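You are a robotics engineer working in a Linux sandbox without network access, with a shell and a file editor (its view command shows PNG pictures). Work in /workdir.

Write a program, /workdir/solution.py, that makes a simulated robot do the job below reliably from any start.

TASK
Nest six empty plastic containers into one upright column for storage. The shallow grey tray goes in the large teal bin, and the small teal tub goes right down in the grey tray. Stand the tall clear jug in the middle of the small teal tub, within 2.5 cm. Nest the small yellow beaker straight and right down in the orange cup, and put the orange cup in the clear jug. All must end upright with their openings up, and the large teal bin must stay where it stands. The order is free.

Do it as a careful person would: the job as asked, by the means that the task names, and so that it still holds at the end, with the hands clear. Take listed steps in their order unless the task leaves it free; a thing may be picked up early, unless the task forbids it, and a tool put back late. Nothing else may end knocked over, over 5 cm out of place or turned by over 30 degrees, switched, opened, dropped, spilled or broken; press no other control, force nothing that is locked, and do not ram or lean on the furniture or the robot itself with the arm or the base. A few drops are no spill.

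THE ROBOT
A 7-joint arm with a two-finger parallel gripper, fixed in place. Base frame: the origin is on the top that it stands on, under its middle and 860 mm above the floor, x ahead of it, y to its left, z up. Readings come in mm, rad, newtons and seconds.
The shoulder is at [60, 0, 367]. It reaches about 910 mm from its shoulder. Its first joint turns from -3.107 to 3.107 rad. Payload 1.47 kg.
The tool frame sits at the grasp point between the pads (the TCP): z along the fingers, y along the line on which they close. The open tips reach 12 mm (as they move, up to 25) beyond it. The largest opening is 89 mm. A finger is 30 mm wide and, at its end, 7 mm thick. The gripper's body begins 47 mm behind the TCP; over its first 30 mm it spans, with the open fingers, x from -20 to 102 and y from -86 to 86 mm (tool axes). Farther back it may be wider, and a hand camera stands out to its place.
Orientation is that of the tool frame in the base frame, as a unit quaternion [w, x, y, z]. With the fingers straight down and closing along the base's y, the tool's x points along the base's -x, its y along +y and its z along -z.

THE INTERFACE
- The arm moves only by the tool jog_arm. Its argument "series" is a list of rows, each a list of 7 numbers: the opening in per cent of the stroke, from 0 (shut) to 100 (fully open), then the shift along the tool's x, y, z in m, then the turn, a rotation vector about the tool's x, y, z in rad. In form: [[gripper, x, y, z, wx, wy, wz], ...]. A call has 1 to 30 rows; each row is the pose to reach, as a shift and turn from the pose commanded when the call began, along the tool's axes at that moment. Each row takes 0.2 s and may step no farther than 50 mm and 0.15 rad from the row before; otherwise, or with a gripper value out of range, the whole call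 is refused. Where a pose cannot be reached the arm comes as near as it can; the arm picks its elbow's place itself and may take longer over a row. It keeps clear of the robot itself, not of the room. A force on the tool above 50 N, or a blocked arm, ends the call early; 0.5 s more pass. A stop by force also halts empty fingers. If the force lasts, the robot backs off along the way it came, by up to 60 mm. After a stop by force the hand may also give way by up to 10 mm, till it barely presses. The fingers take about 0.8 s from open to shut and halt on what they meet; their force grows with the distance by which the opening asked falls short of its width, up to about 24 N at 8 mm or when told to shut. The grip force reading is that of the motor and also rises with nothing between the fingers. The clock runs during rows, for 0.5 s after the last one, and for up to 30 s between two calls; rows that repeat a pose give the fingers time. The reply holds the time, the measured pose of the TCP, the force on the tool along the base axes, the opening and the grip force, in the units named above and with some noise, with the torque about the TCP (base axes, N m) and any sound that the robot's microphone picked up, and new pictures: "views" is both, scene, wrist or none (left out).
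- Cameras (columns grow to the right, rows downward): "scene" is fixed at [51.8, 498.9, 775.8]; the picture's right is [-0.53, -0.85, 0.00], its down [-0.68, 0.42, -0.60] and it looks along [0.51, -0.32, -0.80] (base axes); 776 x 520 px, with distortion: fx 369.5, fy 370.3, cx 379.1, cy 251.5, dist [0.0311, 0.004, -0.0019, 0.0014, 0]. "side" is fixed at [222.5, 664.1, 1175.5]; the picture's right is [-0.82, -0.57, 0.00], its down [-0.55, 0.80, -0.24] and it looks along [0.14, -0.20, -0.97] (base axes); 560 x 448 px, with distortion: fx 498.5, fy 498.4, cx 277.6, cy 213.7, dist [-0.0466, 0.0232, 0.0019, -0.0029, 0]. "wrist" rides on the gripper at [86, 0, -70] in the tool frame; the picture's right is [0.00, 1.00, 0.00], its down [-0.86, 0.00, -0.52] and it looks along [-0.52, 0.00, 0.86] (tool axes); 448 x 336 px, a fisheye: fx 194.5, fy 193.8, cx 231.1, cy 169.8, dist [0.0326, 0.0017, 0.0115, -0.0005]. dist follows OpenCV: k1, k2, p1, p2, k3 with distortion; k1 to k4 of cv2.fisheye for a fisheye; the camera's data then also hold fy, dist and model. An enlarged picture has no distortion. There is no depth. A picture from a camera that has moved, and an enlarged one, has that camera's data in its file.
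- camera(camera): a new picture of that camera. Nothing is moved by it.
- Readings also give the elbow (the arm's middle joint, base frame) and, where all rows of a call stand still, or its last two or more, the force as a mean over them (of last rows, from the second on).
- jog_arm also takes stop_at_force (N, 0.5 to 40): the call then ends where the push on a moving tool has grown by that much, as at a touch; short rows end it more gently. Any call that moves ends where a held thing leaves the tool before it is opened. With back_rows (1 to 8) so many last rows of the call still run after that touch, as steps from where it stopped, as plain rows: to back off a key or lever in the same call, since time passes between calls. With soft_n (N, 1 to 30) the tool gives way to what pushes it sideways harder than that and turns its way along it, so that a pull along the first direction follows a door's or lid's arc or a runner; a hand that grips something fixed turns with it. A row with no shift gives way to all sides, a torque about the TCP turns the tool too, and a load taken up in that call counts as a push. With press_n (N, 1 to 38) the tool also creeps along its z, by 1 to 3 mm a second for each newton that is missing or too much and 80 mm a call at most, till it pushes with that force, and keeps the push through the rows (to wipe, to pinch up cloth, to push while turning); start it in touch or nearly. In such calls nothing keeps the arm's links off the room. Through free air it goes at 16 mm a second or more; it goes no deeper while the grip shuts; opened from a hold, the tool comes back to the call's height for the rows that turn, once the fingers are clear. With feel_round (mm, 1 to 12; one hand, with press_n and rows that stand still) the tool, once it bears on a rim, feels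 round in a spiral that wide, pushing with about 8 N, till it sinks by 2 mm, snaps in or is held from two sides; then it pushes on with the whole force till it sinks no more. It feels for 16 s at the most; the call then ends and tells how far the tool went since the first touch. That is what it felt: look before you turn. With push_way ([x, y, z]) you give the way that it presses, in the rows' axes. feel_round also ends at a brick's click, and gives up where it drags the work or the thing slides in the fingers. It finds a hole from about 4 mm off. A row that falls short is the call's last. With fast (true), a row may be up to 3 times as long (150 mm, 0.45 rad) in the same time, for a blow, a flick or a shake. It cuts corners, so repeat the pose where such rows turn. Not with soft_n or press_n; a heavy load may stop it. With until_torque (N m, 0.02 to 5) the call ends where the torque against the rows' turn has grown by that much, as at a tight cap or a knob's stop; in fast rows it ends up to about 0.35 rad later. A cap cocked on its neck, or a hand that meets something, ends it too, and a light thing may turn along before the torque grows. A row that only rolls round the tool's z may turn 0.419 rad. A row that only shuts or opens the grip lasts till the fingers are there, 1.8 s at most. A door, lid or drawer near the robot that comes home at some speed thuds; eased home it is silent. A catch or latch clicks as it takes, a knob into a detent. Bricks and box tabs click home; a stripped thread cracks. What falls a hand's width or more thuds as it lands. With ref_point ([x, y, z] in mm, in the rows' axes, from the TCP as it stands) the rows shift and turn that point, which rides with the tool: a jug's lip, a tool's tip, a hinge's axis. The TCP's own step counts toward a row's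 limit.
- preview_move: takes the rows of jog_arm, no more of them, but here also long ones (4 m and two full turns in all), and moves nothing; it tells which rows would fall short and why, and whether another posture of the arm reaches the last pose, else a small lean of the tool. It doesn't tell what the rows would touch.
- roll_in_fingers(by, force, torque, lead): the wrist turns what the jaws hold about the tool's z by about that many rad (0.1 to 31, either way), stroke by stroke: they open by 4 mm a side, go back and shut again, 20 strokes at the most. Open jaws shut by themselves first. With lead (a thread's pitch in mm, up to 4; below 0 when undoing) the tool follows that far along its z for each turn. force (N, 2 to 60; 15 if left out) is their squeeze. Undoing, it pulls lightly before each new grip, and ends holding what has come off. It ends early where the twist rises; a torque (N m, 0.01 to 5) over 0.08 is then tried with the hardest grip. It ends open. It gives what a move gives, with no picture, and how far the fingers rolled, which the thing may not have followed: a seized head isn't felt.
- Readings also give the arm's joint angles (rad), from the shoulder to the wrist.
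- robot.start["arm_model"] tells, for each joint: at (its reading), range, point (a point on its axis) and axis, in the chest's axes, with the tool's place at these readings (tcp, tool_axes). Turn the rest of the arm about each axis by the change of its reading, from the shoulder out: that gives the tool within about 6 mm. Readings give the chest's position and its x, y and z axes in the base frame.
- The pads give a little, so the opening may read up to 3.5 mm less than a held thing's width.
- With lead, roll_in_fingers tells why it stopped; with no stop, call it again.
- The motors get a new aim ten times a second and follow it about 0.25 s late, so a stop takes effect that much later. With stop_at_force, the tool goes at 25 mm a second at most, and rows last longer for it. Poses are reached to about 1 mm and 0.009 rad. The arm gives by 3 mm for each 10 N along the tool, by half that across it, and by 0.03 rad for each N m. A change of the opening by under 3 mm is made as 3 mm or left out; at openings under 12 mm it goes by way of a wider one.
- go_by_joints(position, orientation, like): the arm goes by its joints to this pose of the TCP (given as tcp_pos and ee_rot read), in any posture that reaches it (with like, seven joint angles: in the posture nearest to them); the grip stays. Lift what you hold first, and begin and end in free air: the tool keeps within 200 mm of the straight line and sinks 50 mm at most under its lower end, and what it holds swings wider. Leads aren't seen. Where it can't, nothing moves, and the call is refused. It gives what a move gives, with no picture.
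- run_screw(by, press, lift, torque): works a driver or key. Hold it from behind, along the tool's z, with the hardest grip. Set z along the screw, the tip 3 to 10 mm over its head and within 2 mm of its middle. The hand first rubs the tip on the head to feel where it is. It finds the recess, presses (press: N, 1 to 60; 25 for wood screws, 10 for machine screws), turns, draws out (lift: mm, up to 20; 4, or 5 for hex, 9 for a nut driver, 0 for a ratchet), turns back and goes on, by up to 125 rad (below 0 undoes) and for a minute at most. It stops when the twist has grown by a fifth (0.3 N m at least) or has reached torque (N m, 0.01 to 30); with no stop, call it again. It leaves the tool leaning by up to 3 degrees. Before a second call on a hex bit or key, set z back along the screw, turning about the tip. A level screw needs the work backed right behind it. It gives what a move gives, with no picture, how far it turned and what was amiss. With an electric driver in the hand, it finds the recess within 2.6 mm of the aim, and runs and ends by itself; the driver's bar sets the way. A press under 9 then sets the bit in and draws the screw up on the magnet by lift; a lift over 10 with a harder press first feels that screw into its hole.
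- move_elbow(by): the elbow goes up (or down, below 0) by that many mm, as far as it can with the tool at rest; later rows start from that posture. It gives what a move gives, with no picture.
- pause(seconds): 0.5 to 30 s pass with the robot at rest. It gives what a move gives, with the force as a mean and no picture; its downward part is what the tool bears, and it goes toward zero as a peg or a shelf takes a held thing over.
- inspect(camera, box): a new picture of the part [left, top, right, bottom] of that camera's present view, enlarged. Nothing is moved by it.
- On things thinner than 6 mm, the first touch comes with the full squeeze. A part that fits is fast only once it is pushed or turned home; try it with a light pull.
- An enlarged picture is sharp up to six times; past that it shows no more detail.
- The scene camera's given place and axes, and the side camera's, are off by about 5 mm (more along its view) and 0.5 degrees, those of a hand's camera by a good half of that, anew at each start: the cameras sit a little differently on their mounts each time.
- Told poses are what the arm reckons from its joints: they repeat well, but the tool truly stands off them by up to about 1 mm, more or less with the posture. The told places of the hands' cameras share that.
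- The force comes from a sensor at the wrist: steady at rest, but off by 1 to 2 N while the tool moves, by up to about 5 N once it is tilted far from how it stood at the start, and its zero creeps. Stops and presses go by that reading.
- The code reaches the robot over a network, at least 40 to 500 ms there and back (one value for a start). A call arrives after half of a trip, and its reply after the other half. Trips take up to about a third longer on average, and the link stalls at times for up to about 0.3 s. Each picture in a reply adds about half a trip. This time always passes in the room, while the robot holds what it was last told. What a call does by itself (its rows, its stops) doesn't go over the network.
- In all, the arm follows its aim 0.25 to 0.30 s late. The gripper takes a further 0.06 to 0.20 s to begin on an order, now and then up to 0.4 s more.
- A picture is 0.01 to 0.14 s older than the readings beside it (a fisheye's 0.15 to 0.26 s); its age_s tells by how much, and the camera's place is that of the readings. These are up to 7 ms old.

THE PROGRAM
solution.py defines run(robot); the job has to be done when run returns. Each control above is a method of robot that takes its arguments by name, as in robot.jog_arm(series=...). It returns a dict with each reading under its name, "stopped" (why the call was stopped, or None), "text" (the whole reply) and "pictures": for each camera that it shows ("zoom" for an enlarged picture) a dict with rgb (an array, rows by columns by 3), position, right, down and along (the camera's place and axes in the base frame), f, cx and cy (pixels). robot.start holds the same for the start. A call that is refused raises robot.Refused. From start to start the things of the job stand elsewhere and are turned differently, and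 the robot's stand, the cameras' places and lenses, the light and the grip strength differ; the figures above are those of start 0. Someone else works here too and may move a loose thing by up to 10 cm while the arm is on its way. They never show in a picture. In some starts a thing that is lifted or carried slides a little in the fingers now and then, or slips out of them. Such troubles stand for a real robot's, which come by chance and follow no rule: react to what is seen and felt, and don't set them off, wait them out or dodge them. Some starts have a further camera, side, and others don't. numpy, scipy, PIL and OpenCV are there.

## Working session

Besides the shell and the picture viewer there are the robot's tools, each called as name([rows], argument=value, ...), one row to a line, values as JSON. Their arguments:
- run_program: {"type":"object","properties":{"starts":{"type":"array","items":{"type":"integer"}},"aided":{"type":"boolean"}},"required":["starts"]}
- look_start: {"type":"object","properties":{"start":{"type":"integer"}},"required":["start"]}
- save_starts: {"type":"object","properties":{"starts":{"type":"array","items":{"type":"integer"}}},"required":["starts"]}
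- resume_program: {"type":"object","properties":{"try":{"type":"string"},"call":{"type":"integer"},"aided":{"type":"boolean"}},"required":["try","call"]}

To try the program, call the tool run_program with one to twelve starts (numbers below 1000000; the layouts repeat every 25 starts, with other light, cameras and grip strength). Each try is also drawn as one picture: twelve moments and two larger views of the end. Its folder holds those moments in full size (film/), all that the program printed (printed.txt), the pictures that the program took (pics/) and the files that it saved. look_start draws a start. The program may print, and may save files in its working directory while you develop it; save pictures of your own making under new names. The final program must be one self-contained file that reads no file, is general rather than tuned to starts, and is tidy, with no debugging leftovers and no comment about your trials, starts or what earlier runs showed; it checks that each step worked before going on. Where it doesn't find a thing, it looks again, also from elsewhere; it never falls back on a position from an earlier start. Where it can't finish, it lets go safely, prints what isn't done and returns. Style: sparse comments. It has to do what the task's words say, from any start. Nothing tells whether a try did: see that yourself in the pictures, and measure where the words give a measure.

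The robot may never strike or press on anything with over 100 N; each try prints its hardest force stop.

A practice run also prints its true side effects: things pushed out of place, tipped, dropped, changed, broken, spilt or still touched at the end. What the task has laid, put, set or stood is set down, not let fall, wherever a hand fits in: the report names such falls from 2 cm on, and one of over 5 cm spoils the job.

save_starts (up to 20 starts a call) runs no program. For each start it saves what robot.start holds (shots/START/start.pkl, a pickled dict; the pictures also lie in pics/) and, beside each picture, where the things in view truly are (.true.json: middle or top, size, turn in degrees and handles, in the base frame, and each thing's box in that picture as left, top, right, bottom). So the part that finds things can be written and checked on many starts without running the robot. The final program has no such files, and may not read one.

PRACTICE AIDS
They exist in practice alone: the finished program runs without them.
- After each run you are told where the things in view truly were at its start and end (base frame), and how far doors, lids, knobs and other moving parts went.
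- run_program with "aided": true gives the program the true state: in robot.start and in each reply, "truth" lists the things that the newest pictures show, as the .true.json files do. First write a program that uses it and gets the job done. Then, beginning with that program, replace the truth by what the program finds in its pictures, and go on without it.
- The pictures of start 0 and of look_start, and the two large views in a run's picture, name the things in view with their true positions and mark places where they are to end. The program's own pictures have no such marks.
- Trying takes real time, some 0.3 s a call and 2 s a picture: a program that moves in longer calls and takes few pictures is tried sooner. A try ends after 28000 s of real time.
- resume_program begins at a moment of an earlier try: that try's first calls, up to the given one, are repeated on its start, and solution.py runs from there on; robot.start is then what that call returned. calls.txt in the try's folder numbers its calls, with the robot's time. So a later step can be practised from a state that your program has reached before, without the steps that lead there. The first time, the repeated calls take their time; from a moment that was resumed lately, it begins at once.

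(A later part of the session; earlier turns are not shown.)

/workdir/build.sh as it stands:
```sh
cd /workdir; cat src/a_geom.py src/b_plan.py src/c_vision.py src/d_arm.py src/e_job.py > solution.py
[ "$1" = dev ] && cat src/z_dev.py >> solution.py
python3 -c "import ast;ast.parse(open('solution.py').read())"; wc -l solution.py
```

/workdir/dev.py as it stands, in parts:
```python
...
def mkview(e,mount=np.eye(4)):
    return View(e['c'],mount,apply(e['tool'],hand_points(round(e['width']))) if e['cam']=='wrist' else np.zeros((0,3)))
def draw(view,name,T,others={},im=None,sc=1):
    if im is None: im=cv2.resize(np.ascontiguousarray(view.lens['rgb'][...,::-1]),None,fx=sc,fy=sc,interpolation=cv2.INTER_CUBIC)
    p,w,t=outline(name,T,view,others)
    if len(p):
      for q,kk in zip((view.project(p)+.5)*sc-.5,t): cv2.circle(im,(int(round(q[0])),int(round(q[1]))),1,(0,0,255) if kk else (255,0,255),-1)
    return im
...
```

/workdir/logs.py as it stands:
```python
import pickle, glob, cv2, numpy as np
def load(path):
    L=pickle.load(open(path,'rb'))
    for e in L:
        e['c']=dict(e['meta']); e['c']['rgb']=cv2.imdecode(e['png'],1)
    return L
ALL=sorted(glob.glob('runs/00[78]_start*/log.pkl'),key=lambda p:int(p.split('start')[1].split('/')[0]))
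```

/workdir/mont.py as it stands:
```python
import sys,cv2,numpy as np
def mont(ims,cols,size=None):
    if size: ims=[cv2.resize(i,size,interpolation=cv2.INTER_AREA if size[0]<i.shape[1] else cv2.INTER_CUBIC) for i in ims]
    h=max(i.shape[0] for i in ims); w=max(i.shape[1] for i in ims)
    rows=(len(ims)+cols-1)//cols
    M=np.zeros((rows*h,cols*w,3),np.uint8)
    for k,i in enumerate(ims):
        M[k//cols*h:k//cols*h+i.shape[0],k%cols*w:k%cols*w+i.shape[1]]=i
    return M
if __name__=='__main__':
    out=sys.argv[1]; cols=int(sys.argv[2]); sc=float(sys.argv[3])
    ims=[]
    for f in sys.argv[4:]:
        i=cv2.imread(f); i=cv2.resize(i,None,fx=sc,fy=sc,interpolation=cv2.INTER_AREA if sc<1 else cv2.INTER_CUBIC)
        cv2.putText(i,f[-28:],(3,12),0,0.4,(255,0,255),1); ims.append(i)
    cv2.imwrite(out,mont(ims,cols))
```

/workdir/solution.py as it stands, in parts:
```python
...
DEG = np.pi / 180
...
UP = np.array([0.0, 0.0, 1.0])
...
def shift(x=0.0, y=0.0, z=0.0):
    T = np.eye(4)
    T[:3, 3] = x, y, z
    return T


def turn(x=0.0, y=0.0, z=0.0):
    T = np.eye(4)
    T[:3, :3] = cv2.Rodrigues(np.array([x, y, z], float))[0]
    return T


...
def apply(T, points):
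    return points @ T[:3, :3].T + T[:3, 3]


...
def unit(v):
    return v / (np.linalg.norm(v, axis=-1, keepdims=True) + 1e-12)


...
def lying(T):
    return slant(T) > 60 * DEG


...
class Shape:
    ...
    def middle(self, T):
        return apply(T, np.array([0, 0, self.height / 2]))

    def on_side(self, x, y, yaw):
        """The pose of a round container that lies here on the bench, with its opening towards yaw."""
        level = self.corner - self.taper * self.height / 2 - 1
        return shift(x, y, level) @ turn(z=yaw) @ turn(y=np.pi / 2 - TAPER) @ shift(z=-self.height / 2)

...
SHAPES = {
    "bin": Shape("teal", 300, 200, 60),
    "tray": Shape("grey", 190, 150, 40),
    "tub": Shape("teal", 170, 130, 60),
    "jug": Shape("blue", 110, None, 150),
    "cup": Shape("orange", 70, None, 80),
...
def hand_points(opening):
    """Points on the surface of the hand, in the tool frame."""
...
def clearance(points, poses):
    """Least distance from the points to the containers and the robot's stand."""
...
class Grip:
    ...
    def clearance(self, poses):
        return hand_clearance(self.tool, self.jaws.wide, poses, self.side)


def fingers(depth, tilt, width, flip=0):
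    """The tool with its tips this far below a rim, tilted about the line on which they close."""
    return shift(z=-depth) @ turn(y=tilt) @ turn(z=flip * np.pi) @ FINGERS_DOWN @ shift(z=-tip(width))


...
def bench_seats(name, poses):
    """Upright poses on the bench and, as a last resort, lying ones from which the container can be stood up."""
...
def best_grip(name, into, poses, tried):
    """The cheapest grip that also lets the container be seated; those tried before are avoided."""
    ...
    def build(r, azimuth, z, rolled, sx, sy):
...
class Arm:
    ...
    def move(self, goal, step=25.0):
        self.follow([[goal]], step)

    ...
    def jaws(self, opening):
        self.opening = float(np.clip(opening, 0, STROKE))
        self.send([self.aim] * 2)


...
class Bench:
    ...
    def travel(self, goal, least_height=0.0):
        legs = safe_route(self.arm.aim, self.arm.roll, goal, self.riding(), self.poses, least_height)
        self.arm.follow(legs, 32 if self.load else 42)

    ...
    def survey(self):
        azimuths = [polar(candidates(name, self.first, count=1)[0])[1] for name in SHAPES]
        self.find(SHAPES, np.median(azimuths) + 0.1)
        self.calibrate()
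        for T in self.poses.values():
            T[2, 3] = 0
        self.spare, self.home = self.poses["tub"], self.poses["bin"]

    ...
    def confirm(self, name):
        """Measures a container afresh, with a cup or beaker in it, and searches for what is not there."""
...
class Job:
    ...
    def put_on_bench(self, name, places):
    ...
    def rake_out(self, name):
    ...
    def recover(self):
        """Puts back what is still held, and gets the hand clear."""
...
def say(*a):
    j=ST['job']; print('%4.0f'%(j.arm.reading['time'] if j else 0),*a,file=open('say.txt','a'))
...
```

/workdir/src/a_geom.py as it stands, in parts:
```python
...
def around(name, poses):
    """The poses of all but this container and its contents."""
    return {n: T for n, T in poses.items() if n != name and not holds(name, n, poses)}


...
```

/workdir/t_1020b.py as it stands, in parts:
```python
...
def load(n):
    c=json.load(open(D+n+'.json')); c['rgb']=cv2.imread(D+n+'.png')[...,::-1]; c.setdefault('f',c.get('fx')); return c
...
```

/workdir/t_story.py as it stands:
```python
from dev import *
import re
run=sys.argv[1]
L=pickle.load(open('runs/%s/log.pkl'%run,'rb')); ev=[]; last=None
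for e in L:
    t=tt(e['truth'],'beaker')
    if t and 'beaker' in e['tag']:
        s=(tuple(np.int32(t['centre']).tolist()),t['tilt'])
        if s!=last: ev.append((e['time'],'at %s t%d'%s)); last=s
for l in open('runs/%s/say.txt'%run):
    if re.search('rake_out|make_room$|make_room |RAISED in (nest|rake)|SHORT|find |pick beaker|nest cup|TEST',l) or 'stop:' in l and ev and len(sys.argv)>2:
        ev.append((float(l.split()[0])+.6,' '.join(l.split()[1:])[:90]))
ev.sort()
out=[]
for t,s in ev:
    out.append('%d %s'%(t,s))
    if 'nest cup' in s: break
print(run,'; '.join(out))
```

```bash
cd /workdir && cat > src/z_rake.py <<'E'

CASES=CASESPEC
def test_run(s):
    b,arm,S=s.bench,s.arm,SHAPES['beaker']
    b.survey()
    for (x,y,yaw) in CASES+[None][:0]:
        seats=[(S.on_side(x,y,yaw*DEG),0.0)]
        for k in range(6):
            try:
                b.confirm('beaker')
                try:
                    s.put_on_bench('beaker',seats); break
                except NoWay:
                    if clearance(apply(s.poses['beaker'],S.surface),{})<12:
                        try: best_grip('beaker',bench_seats('beaker',s.poses),s.poses,[]); say('TEST grippable'); s.put_on_bench('beaker',bench_seats('beaker',s.poses)[1::2])
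                        except NoWay: s.rake_out('beaker')
                    else: seats=[(S.on_side(x,y,(yaw+d)*DEG),abs(d)/5) for d in (0,10,-10,20,-20,180,170,190,160,200)]+[(T,c+50) for T,c in bench_seats('beaker',s.poses) if lying(T) and k>1]
            except Trouble as t:
                say('TEST trouble',t); s.recover()
            s.tried.clear()
        T=s.poses['beaker']; m=S.middle(T); r=unit(np.cross(UP,T[:3,2])*[1,1,0]); r*=-np.sign(r[0])
        h=np.arctan2(-r[1],-r[0])
        start=shift(m[0],m[1],40)@shift(*-r*52)@turn(z=h)@fingers(0,10*DEG,0)
        d=20
        while d<150 and clearance(apply(shift(*r*d)@start,hand_points(0)),{})>10: d+=3
        say('TEST push from',np.round(m),round(h/DEG),d)
        arm.jaws(0); b.travel(shift(z=50)@start,190); arm.move(start); arm.move(shift(*r*d)@start,PUSH); arm.move(shift(*-r*10)@arm.aim); arm.move(shift(z=150)@arm.aim)
        s.poses['beaker']=shift(*r*max(0,(m[0]-140)/-r[0]))@T
    b.confirm('beaker')
    for k in range(4):
        try: best_grip('beaker',bench_seats('beaker',s.poses),s.poses,[]); say('TEST grippable'); break
        except NoWay: s.rake_out('beaker'); b.confirm('beaker')
PUSH=22
Job.run=test_run
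E
cat > build_rake.sh <<'E'
cd /workdir; sh build.sh dev; sed "s/CASESPEC/$1/" src/z_rake.py >> solution.py
E
sed -i "s/s=(tuple(np.int32(t\['centre'\]).tolist()),t\['tilt'\])/s=(tuple(np.int32(t['centre'][:2]).tolist()),t['tilt'])/; s/ev.append((e\['time'\],'at %s t%d'%s))/P=e['poses'].get('beaker'); ev.append((e['time'],'at %s t%d'%s))/" t_story.py
sh build_rake.sh "[(225,-10,60),(225,0,115),(225,-30,100),(230,10,-120),(225,-40,-75),(225,30,75)]"
```

```text
1511 solution.py
```

resume_program(try="043_start1039", call=42, aided=true)

```text
start 1039: the program ran to its end; ended at 277 s after 83 calls; force stops 0; side effects: small beaker tipped; picture: runs/048_start1039/film.png
truly, at the start (base frame, mm): lotion tray middle [905.0, -61.0, 20.0], turned -48.0 degrees; room caddy middle [700.0, 200.0, 30.0], turned 180.0 degrees; capsule tub middle [572.0, -86.0, 30.0], turned -87.0 degrees; litre jug middle [420.0, 60.0, 75.0], turned 180.0 degrees; small beaker middle [271.0, 39.0, 35.0], turned -172.0 degrees; measuring cup middle [412.0, -122.0, 40.0], turned -177.0 degrees
truly, at the end (base frame, mm): lotion tray middle [905.0, -61.0, 20.0], turned -48.0 degrees; room caddy middle [700.0, 200.0, 30.0], turned 180.0 degrees; capsule tub middle [572.0, -86.0, 30.0], turned -87.0 degrees; litre jug middle [420.0, 60.0, 75.0], turned 180.0 degrees; small beaker middle [175.0, 16.0, 28.0], turned -25.0 degrees; measuring cup middle [412.0, -122.0, 40.0], turned -177.0 degrees; face cloth middle [288.0, 227.0, 3.0], its own corners [[381.0, 337.0, 3.0], [184.0, 322.0, 3.0], [198.0, 124.0, 3.0], [395.0, 139.0, 3.0]], 100% lying open; duster middle [-52.0, 188.0, 1.0], its own corners [[48.0, 267.0, 1.0], [-127.0, 289.0, 1.0], [-150.0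, 112.0, 1.0], [26.0, 91.0, 1.0]], 100% lying open; open wax tin middle [480.0, 230.0, 7.0], turned 180.0 degrees; stud tray middle [100.0, 370.0, 8.0], turned 0.0 degrees; snap stud middle [129.0, 386.0, 7.0], turned 3.0 degrees
truly, parts that move: table scale tare button slides from 0 (shut) to 2 (open) mm: -0 at the start, -0 to -0 on the way, -0 at the end
Traceback (most recent call last):
  File "solution.py", line 1508, in run
    try: _run(Spy(robot))
         ~~~~^^^^^^^^^^^^
  File "solution.py", line 1437, in run
    job.run()
    ~~~~~~~^^
  File "solution.py", line 1538, in test_run
    arm.jaws(0); b.travel(shift(z=50)@start,190); arm.move(start); arm.move(shift(*r*d)@start,PUSH); arm.move(shift(*-r*10)@arm.aim); arm.move(shift(z=150)@arm.aim)
                                                                   ~~~~~~~~^^^^^^^^^^^^^^^^^^^^^^^^
  File "solution.py", line 931, in move
    self.follow([[goal]], step)
    ~~~~~~~~~~~^^^^^^^^^^^^^^^^
  File "solution.py", line 1498, in follow
    try: _follow(s,legs,*a)
         ~~~~~~~^^^^^^^^^^^
  File "solution.py", line 928, in follow
    raise Short("the arm fell short")
<run_path>.Short: the arm fell short
```

```bash
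cd /workdir && python3 t_story.py 048_start1039 x | cut -c1-1500; grep SHORT runs/048_start1039/say.txt | cut -c1-420
```

```text
048_start1039 117 at (131, 69) t88; 142 rake_out beaker; 170 at (134, 97) t88; 174 TEST grippable; 182 pick beaker; 204 stop: stopped in row 11: the force on the tool changed by as much as was asked; the comman; 217 at (259, 25) t88; 229 pick beaker; 250 stop: stopped in row 11: the force on the tool changed by as much as was asked; the comman; 263 at (223, -12) t88; 267 TEST push from [223. -12. 29.] -31 107; 277 SHORT [4.318e+01 1.000e-02] [ 0.45 -0.03 -0.44 3.16 0.45 0.17 0.11] wd 129 : [104.1, -3.9,
 277    SHORT [4.318e+01 1.000e-02] [ 0.45 -0.03 -0.44  3.16  0.45  0.17  0.11] wd 129 : [104.1, -3.9, 661.1] | out of reach, approached as far as the arm can: row 5 (row 5: joint 4 at its end (1 is at the shoulder); short by 8.0 mm and 0.0 rad) | joints allow a turn about the tool's z of: 
```

View /workdir/runs/048_start1039/film/11_277s.png

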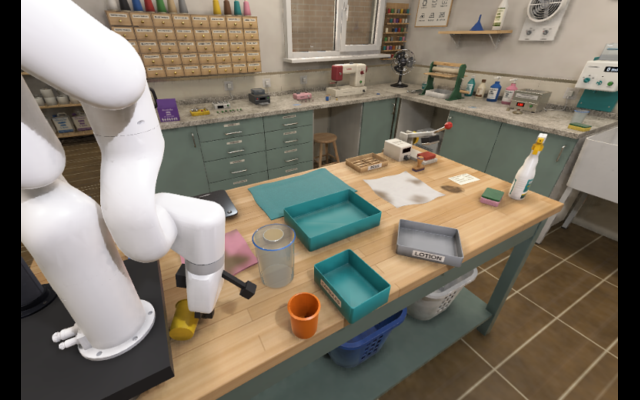

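```bash
cd /workdir && sed -i "s/start=shift(m\[0\],m\[1\],40)@shift(\*-r\*52)@turn(z=h)@fingers(0,10\*DEG,0)/start=shift(m[0],m[1],28)@shift(*-r*48)@turn(z=h)@fingers(0,32*DEG,0)/; s/while d<150 and clearance(apply(shift(\*r\*d)@start,hand_points(0)),{})>10: d+=3/while d<150 and clearance(apply(shift(*r*d)@start,hand_points(0)),{})>6 and clearance(apply(shift(*r*(d-10))@T,S.surface),{})>1 and posture(shift(*r*d)@start)[0]>140: d+=2/" src/z_rake.py; sh build_rake.sh "[(225,-10,60),(225,0,115),(225,-30,100),(230,10,-120),(225,-40,-75),(225,30,75)]"
```

```text
1511 solution.py
```

resume_program(try="043_start1039", call=42, aided=true)

```text
start 1039: the program ran to its end; ended at 416 s after 143 calls; force stops 1, the hardest at 58 N; side effects: small beaker tipped; litre jug is still touched; picture: runs/049_start1039/film.png
truly, at the start (base frame, mm): lotion tray middle [905.0, -61.0, 20.0], turned -48.0 degrees; room caddy middle [700.0, 200.0, 30.0], turned 180.0 degrees; capsule tub middle [572.0, -86.0, 30.0], turned -87.0 degrees; litre jug middle [420.0, 60.0, 75.0], turned 180.0 degrees; small beaker middle [271.0, 39.0, 35.0], turned -172.0 degrees; measuring cup middle [412.0, -122.0, 40.0], turned -177.0 degrees
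truly, at the end (base frame, mm): lotion tray middle [905.0, -61.0, 20.0], turned -48.0 degrees; room caddy middle [700.0, 200.0, 30.0], turned 180.0 degrees; capsule tub middle [572.0, -86.0, 30.0], turned -87.0 degrees; litre jug middle [432.0, 59.0, 76.0], turned -180.0 degrees; small beaker middle [221.0, -2.0, 27.0], turned 28.0 degrees; measuring cup middle [412.0, -122.0, 40.0], turned -177.0 degrees; face cloth middle [288.0, 255.0, 3.0], its own corners [[390.0, 353.0, 3.0], [193.0, 356.0, 3.0], [193.0, 160.0, 3.0], [384.0, 157.0, 3.0]], 100% lying open; open wax tin middle [480.0, 230.0, 7.0], turned 180.0 degrees; snap stud middle [129.0, 354.0, 7.0], turned 3.0 degrees; snap stud middle [99.0, 353.0, 7.0], turned 2.0 degrees; duster middle [-52.0, 188.0, 1.0], its own corners [[48.0, 267.0, 1.0], [-127.0, 289.0, 1.0], [-150.0, 112.0, 1.0], [26.0, 91.0, 1.0]], 100% lying open; snap stud middle [72.0, 353.0, 7.0], turned 4.0 degrees; stud tray middle [100.0, 370.0, 8.0], turned 0.0 degrees; snap stud middle [129.0, 386.0, 7.0], turned 3.0 degrees; snap stud middle [102.0, 385.0, 7.0], turned 0.0 degrees; snap stud middle [72.0, 386.0, 7.0], turned 1.0 degrees
truly, parts that move: table scale tare button slides from 0 (shut) to 2 (open) mm: -0 at the start, -0 to -0 on the way, -0 at the end; snap press lever turns from 0 (shut) to 20 (open) degrees: -0 at the start, -0 to -0 on the way, -0 at the end
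Traceback (most recent call last):
  File "solution.py", line 1508, in run
    try: _run(Spy(robot))
         ~~~~^^^^^^^^^^^^
  File "solution.py", line 1437, in run
    job.run()
    ~~~~~~~^^
  File "solution.py", line 1538, in test_run
    arm.jaws(0); b.travel(shift(z=50)@start,190); arm.move(start); arm.move(shift(*r*d)@start,PUSH); arm.move(shift(*-r*10)@arm.aim); arm.move(shift(z=150)@arm.aim)
                 ~~~~~~~~^^^^^^^^^^^^^^^^^^^^^^^
  File "solution.py", line 1037, in travel
    self.arm.follow(legs, 32 if self.load else 42)
    ~~~~~~~~~~~~~~~^^^^^^^^^^^^^^^^^^^^^^^^^^^^^^^
  File "solution.py", line 1498, in follow
    try: _follow(s,legs,*a)
         ~~~~~~~^^^^^^^^^^^
  File "solution.py", line 925, in follow
    raise Trouble(stopped)
<run_path>.Trouble: stopped in row 13: the force on the tool passed its limit at 58 N (the readings are from after the stop); the commanded pose is now the measured one
```

```bash
cd /workdir && python3 t_story.py 049_start1039 x | sed 's/stop: stopped in row [0-9]*: the force on the tool changed by as much as was asked; the comman/touch/g' | cut -c1-1500; python3 - <<'E'
import pickle
L=pickle.load(open('runs/049_start1039/log.pkl','rb')); last=None
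for e in L:
    for t in e['truth'] or []:
        if t['name']=='face cloth' and t['centre']!=last: last=t['centre']; print(round(e['time']),e['tag'],last)
E
grep -A1 "hover beaker" runs/049_start1039/say.txt | grep -c .; grep "grip cost" runs/049_start1039/say.txt | cut -c1-120
```

```text
049_start1039 117 at (131, 69) t88; 142 rake_out beaker; 170 at (134, 98) t88; 174 TEST grippable; 182 pick beaker; 204 touch; 217 at (263, 25) t88; 230 pick beaker; 241 stop: stopped in row 25: the held thing left the tool; the commanded pose is now the measu; 247 TEST trouble the load slipped out of the fingers; 252 at (290, 19) t88; 260 TEST trouble the beaker is not below the fingers; 272 TEST trouble the beaker is not below the fingers; 284 TEST trouble the beaker is not below the fingers; 288 TEST push from [289. 18. 31.] -74 150; 314 at (253, 149) t88; 314 find ['beaker']; 338 pick beaker; 348 stop: stopped in row 6: the held thing left the tool; the commanded pose is now the measur; 351 TEST trouble the load slipped out of the fingers; 360 at (271, 141) t88; 369 pick beaker; 390 touch; 404 at (221, -2) t88; 410 TEST push from [220. -2. 29.] 27 84; 412 stop: stopped in row 13: the force on the tool passed its limit at 58 N (the readings are 
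107 look tub [288.0, 227.0, 3.0]
314 look beaker [288.0, 256.0, 3.0]
360 look beaker [288.0, 255.0, 3.0]
27
 182   -> grip cost 9.5 roll -63 slant 39/125 wd 189 hold [-7.  0. 11.]
 230   -> grip cost 0.9 roll -92 slant 22/65 wd 169 hold [-7.  0. 49.]
 338   -> grip cost 26.3 roll -26 slant 28/115 wd 157 hold [-7.  0. 43.]
 369   -> grip cost 16.8 roll -32 slant 20/105 wd 163 hold [-8.  0. 14.]
```

```bash
cd /workdir && grep "hover beaker s" runs/049_start1039/say.txt | cut -c1-170 | sed 's/  */ /g'; python3 - <<'E'
from dev import *
L=load('runs/049_start1039/log.pkl'); ims=[]
for i,e in enumerate(L):
    if e['tag'].startswith('hover') and 170<e['time']<290:
        v=mkview(e,e['mount']); print(i,round(e['time']),np.round(v.eye)); ims.append(draw(v,'beaker',e['poses']['beaker'],around('beaker',e['poses'])))
cv2.imwrite('v/a.png',np.hstack(ims[:4]))
E
```

```text
 182 fit #16 hover beaker s0.86 n133 [ 1.2 1.2 0.7 0. 0. -0.1] [134.7 97.3 28.3] y19 t87.0 TRUE [134.0, 98.0, 27.0] y68 t88
 230 fit #20 hover beaker s0.91 n154 [ 0.9 -1.7 -1.4 -0. -0. -0.3] [262.6 21.5 28.8] y-91 t87.0 TRUE [263.0, 25.0, 27.0] y-178 t88
 260 fit #23 hover beaker s0.00 n0 [0. 0. 0. 0. 0. 0.] [288.5 17.9 31.3] y20 t87.0 TRUE [290.0, 19.0, 27.0] y-73 t88
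 272 fit #25 hover beaker s0.00 n0 [0. 0. 0. 0. 0. 0.] [288.6 18. 31. ] y20 t87.0 TRUE [290.0, 19.0, 27.0] y-73 t88
 284 fit #27 hover beaker s0.00 n0 [0. 0. 0. 0. 0. 0.] [288.7 18.2 31.1] y20 t87.0 TRUE [290.0, 19.0, 27.0] y-73 t88
 338 fit #34 hover beaker s0.88 n143 [ 2. 0.4 -0.7 -0. -0. -0.5] [254.4 148.1 28.3] y20 t87.0 TRUE [253.0, 149.0, 27.0] y-79 t88
 369 fit #37 hover beaker s0.82 n152 [ 1.3 0.3 -1.2 -0. 0. -0.4] [271.7 139.4 27.8] y9 t87.0 TRUE [271.0, 141.0, 27.0] y-84 t88
16 182 [289.  17.  90.]
20 230 [262. -95. 141.]
23 260 [401.  50. 140.]
25 272 [400.  50. 141.]
27 284 [401.  51. 141.]
```

View /workdir/v/a.png

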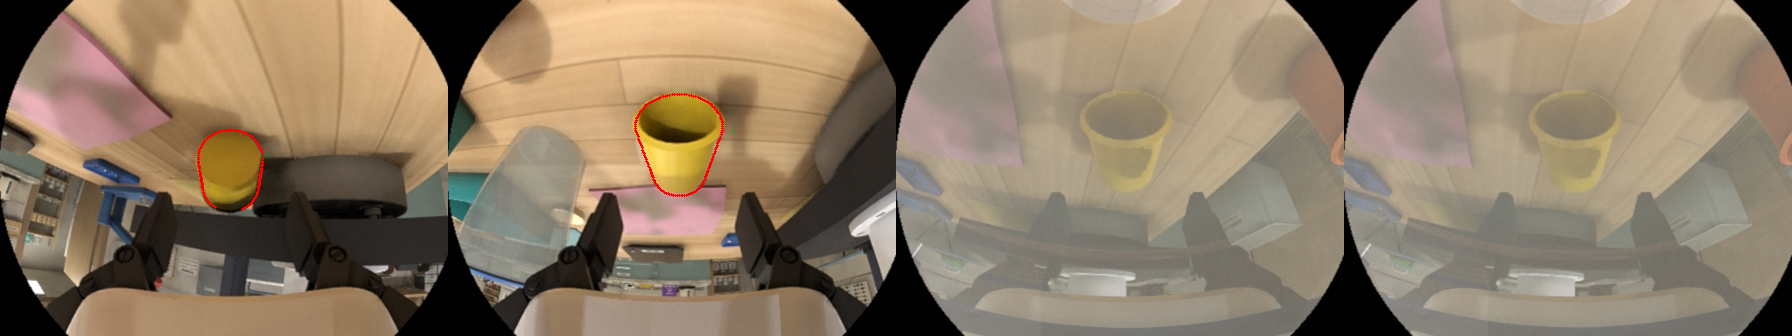

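```bash
cd /workdir && ls && wc -l src/* && cat build.sh && cat ed.py
```

```text
build.sh
build_aided.sh
build_drop.sh
build_rake.sh
colstat.py
dev.py
ed.py
ex1.py
ex2.py
ex3.py
ex4.py
lib0.py
logs.py
mont.py
mounts.pkl
o1.txt
o_s1.txt
o_s2.txt
o_s3.txt
old
pics
plantest.py
res.sh
runs
shots
show.sh
solution.py
src
start0
summ.py
t_1010.py
t_1010b.py
t_1020.py
t_1020b.py
t_1039.py
t_301.py
t_57.py
t_all.py
t_askew.py
t_coarse.py
t_coarse2.py
t_dbg.py
t_f.py
t_false.py
t_far.py
t_fit.py
t_g.py
t_geom.py
t_hand.py
t_held.py
t_held2.py
t_lean.py
t_lie.py
t_lie2.py
t_mount.py
t_moved.py
t_mover.py
t_moves.py
t_ov.py
t_ped.py
t_ped2.py
t_ped3.py
t_reach.py
t_res.py
t_route.py
t_seq.py
t_seq2.py
t_seq3.py
t_shows.py
t_sl.py
t_sl2.py
t_slide.py
t_stand.py
t_stand2.py
t_story.py
t_sw.py
t_under.py
t_v.py
t_view.py
t_wb.py
tab.py
v
  289 src/a_geom.py
  323 src/b_plan.py
  253 src/c_vision.py
   85 src/d_arm.py
  493 src/e_job.py
  105 src/x_aided.py
   68 src/z_dev.py
   17 src/z_drop.py
   34 src/z_rake.py
 1667 total
cd /workdir; cat src/a_geom.py src/b_plan.py src/c_vision.py src/d_arm.py src/e_job.py > solution.py
[ "$1" = dev ] && cat src/z_dev.py >> solution.py
python3 -c "import ast;ast.parse(open('solution.py').read())"; wc -l solution.py
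def sub(f,a,b):
    s=open(f).read(); assert s.count(a)==1,(f,a,s.count(a)); open(f,'w').write(s.replace(a,b))
g='src/a_geom.py'; p='src/b_plan.py'; v='src/c_vision.py'; d='src/d_arm.py'; j='src/e_job.py'
```

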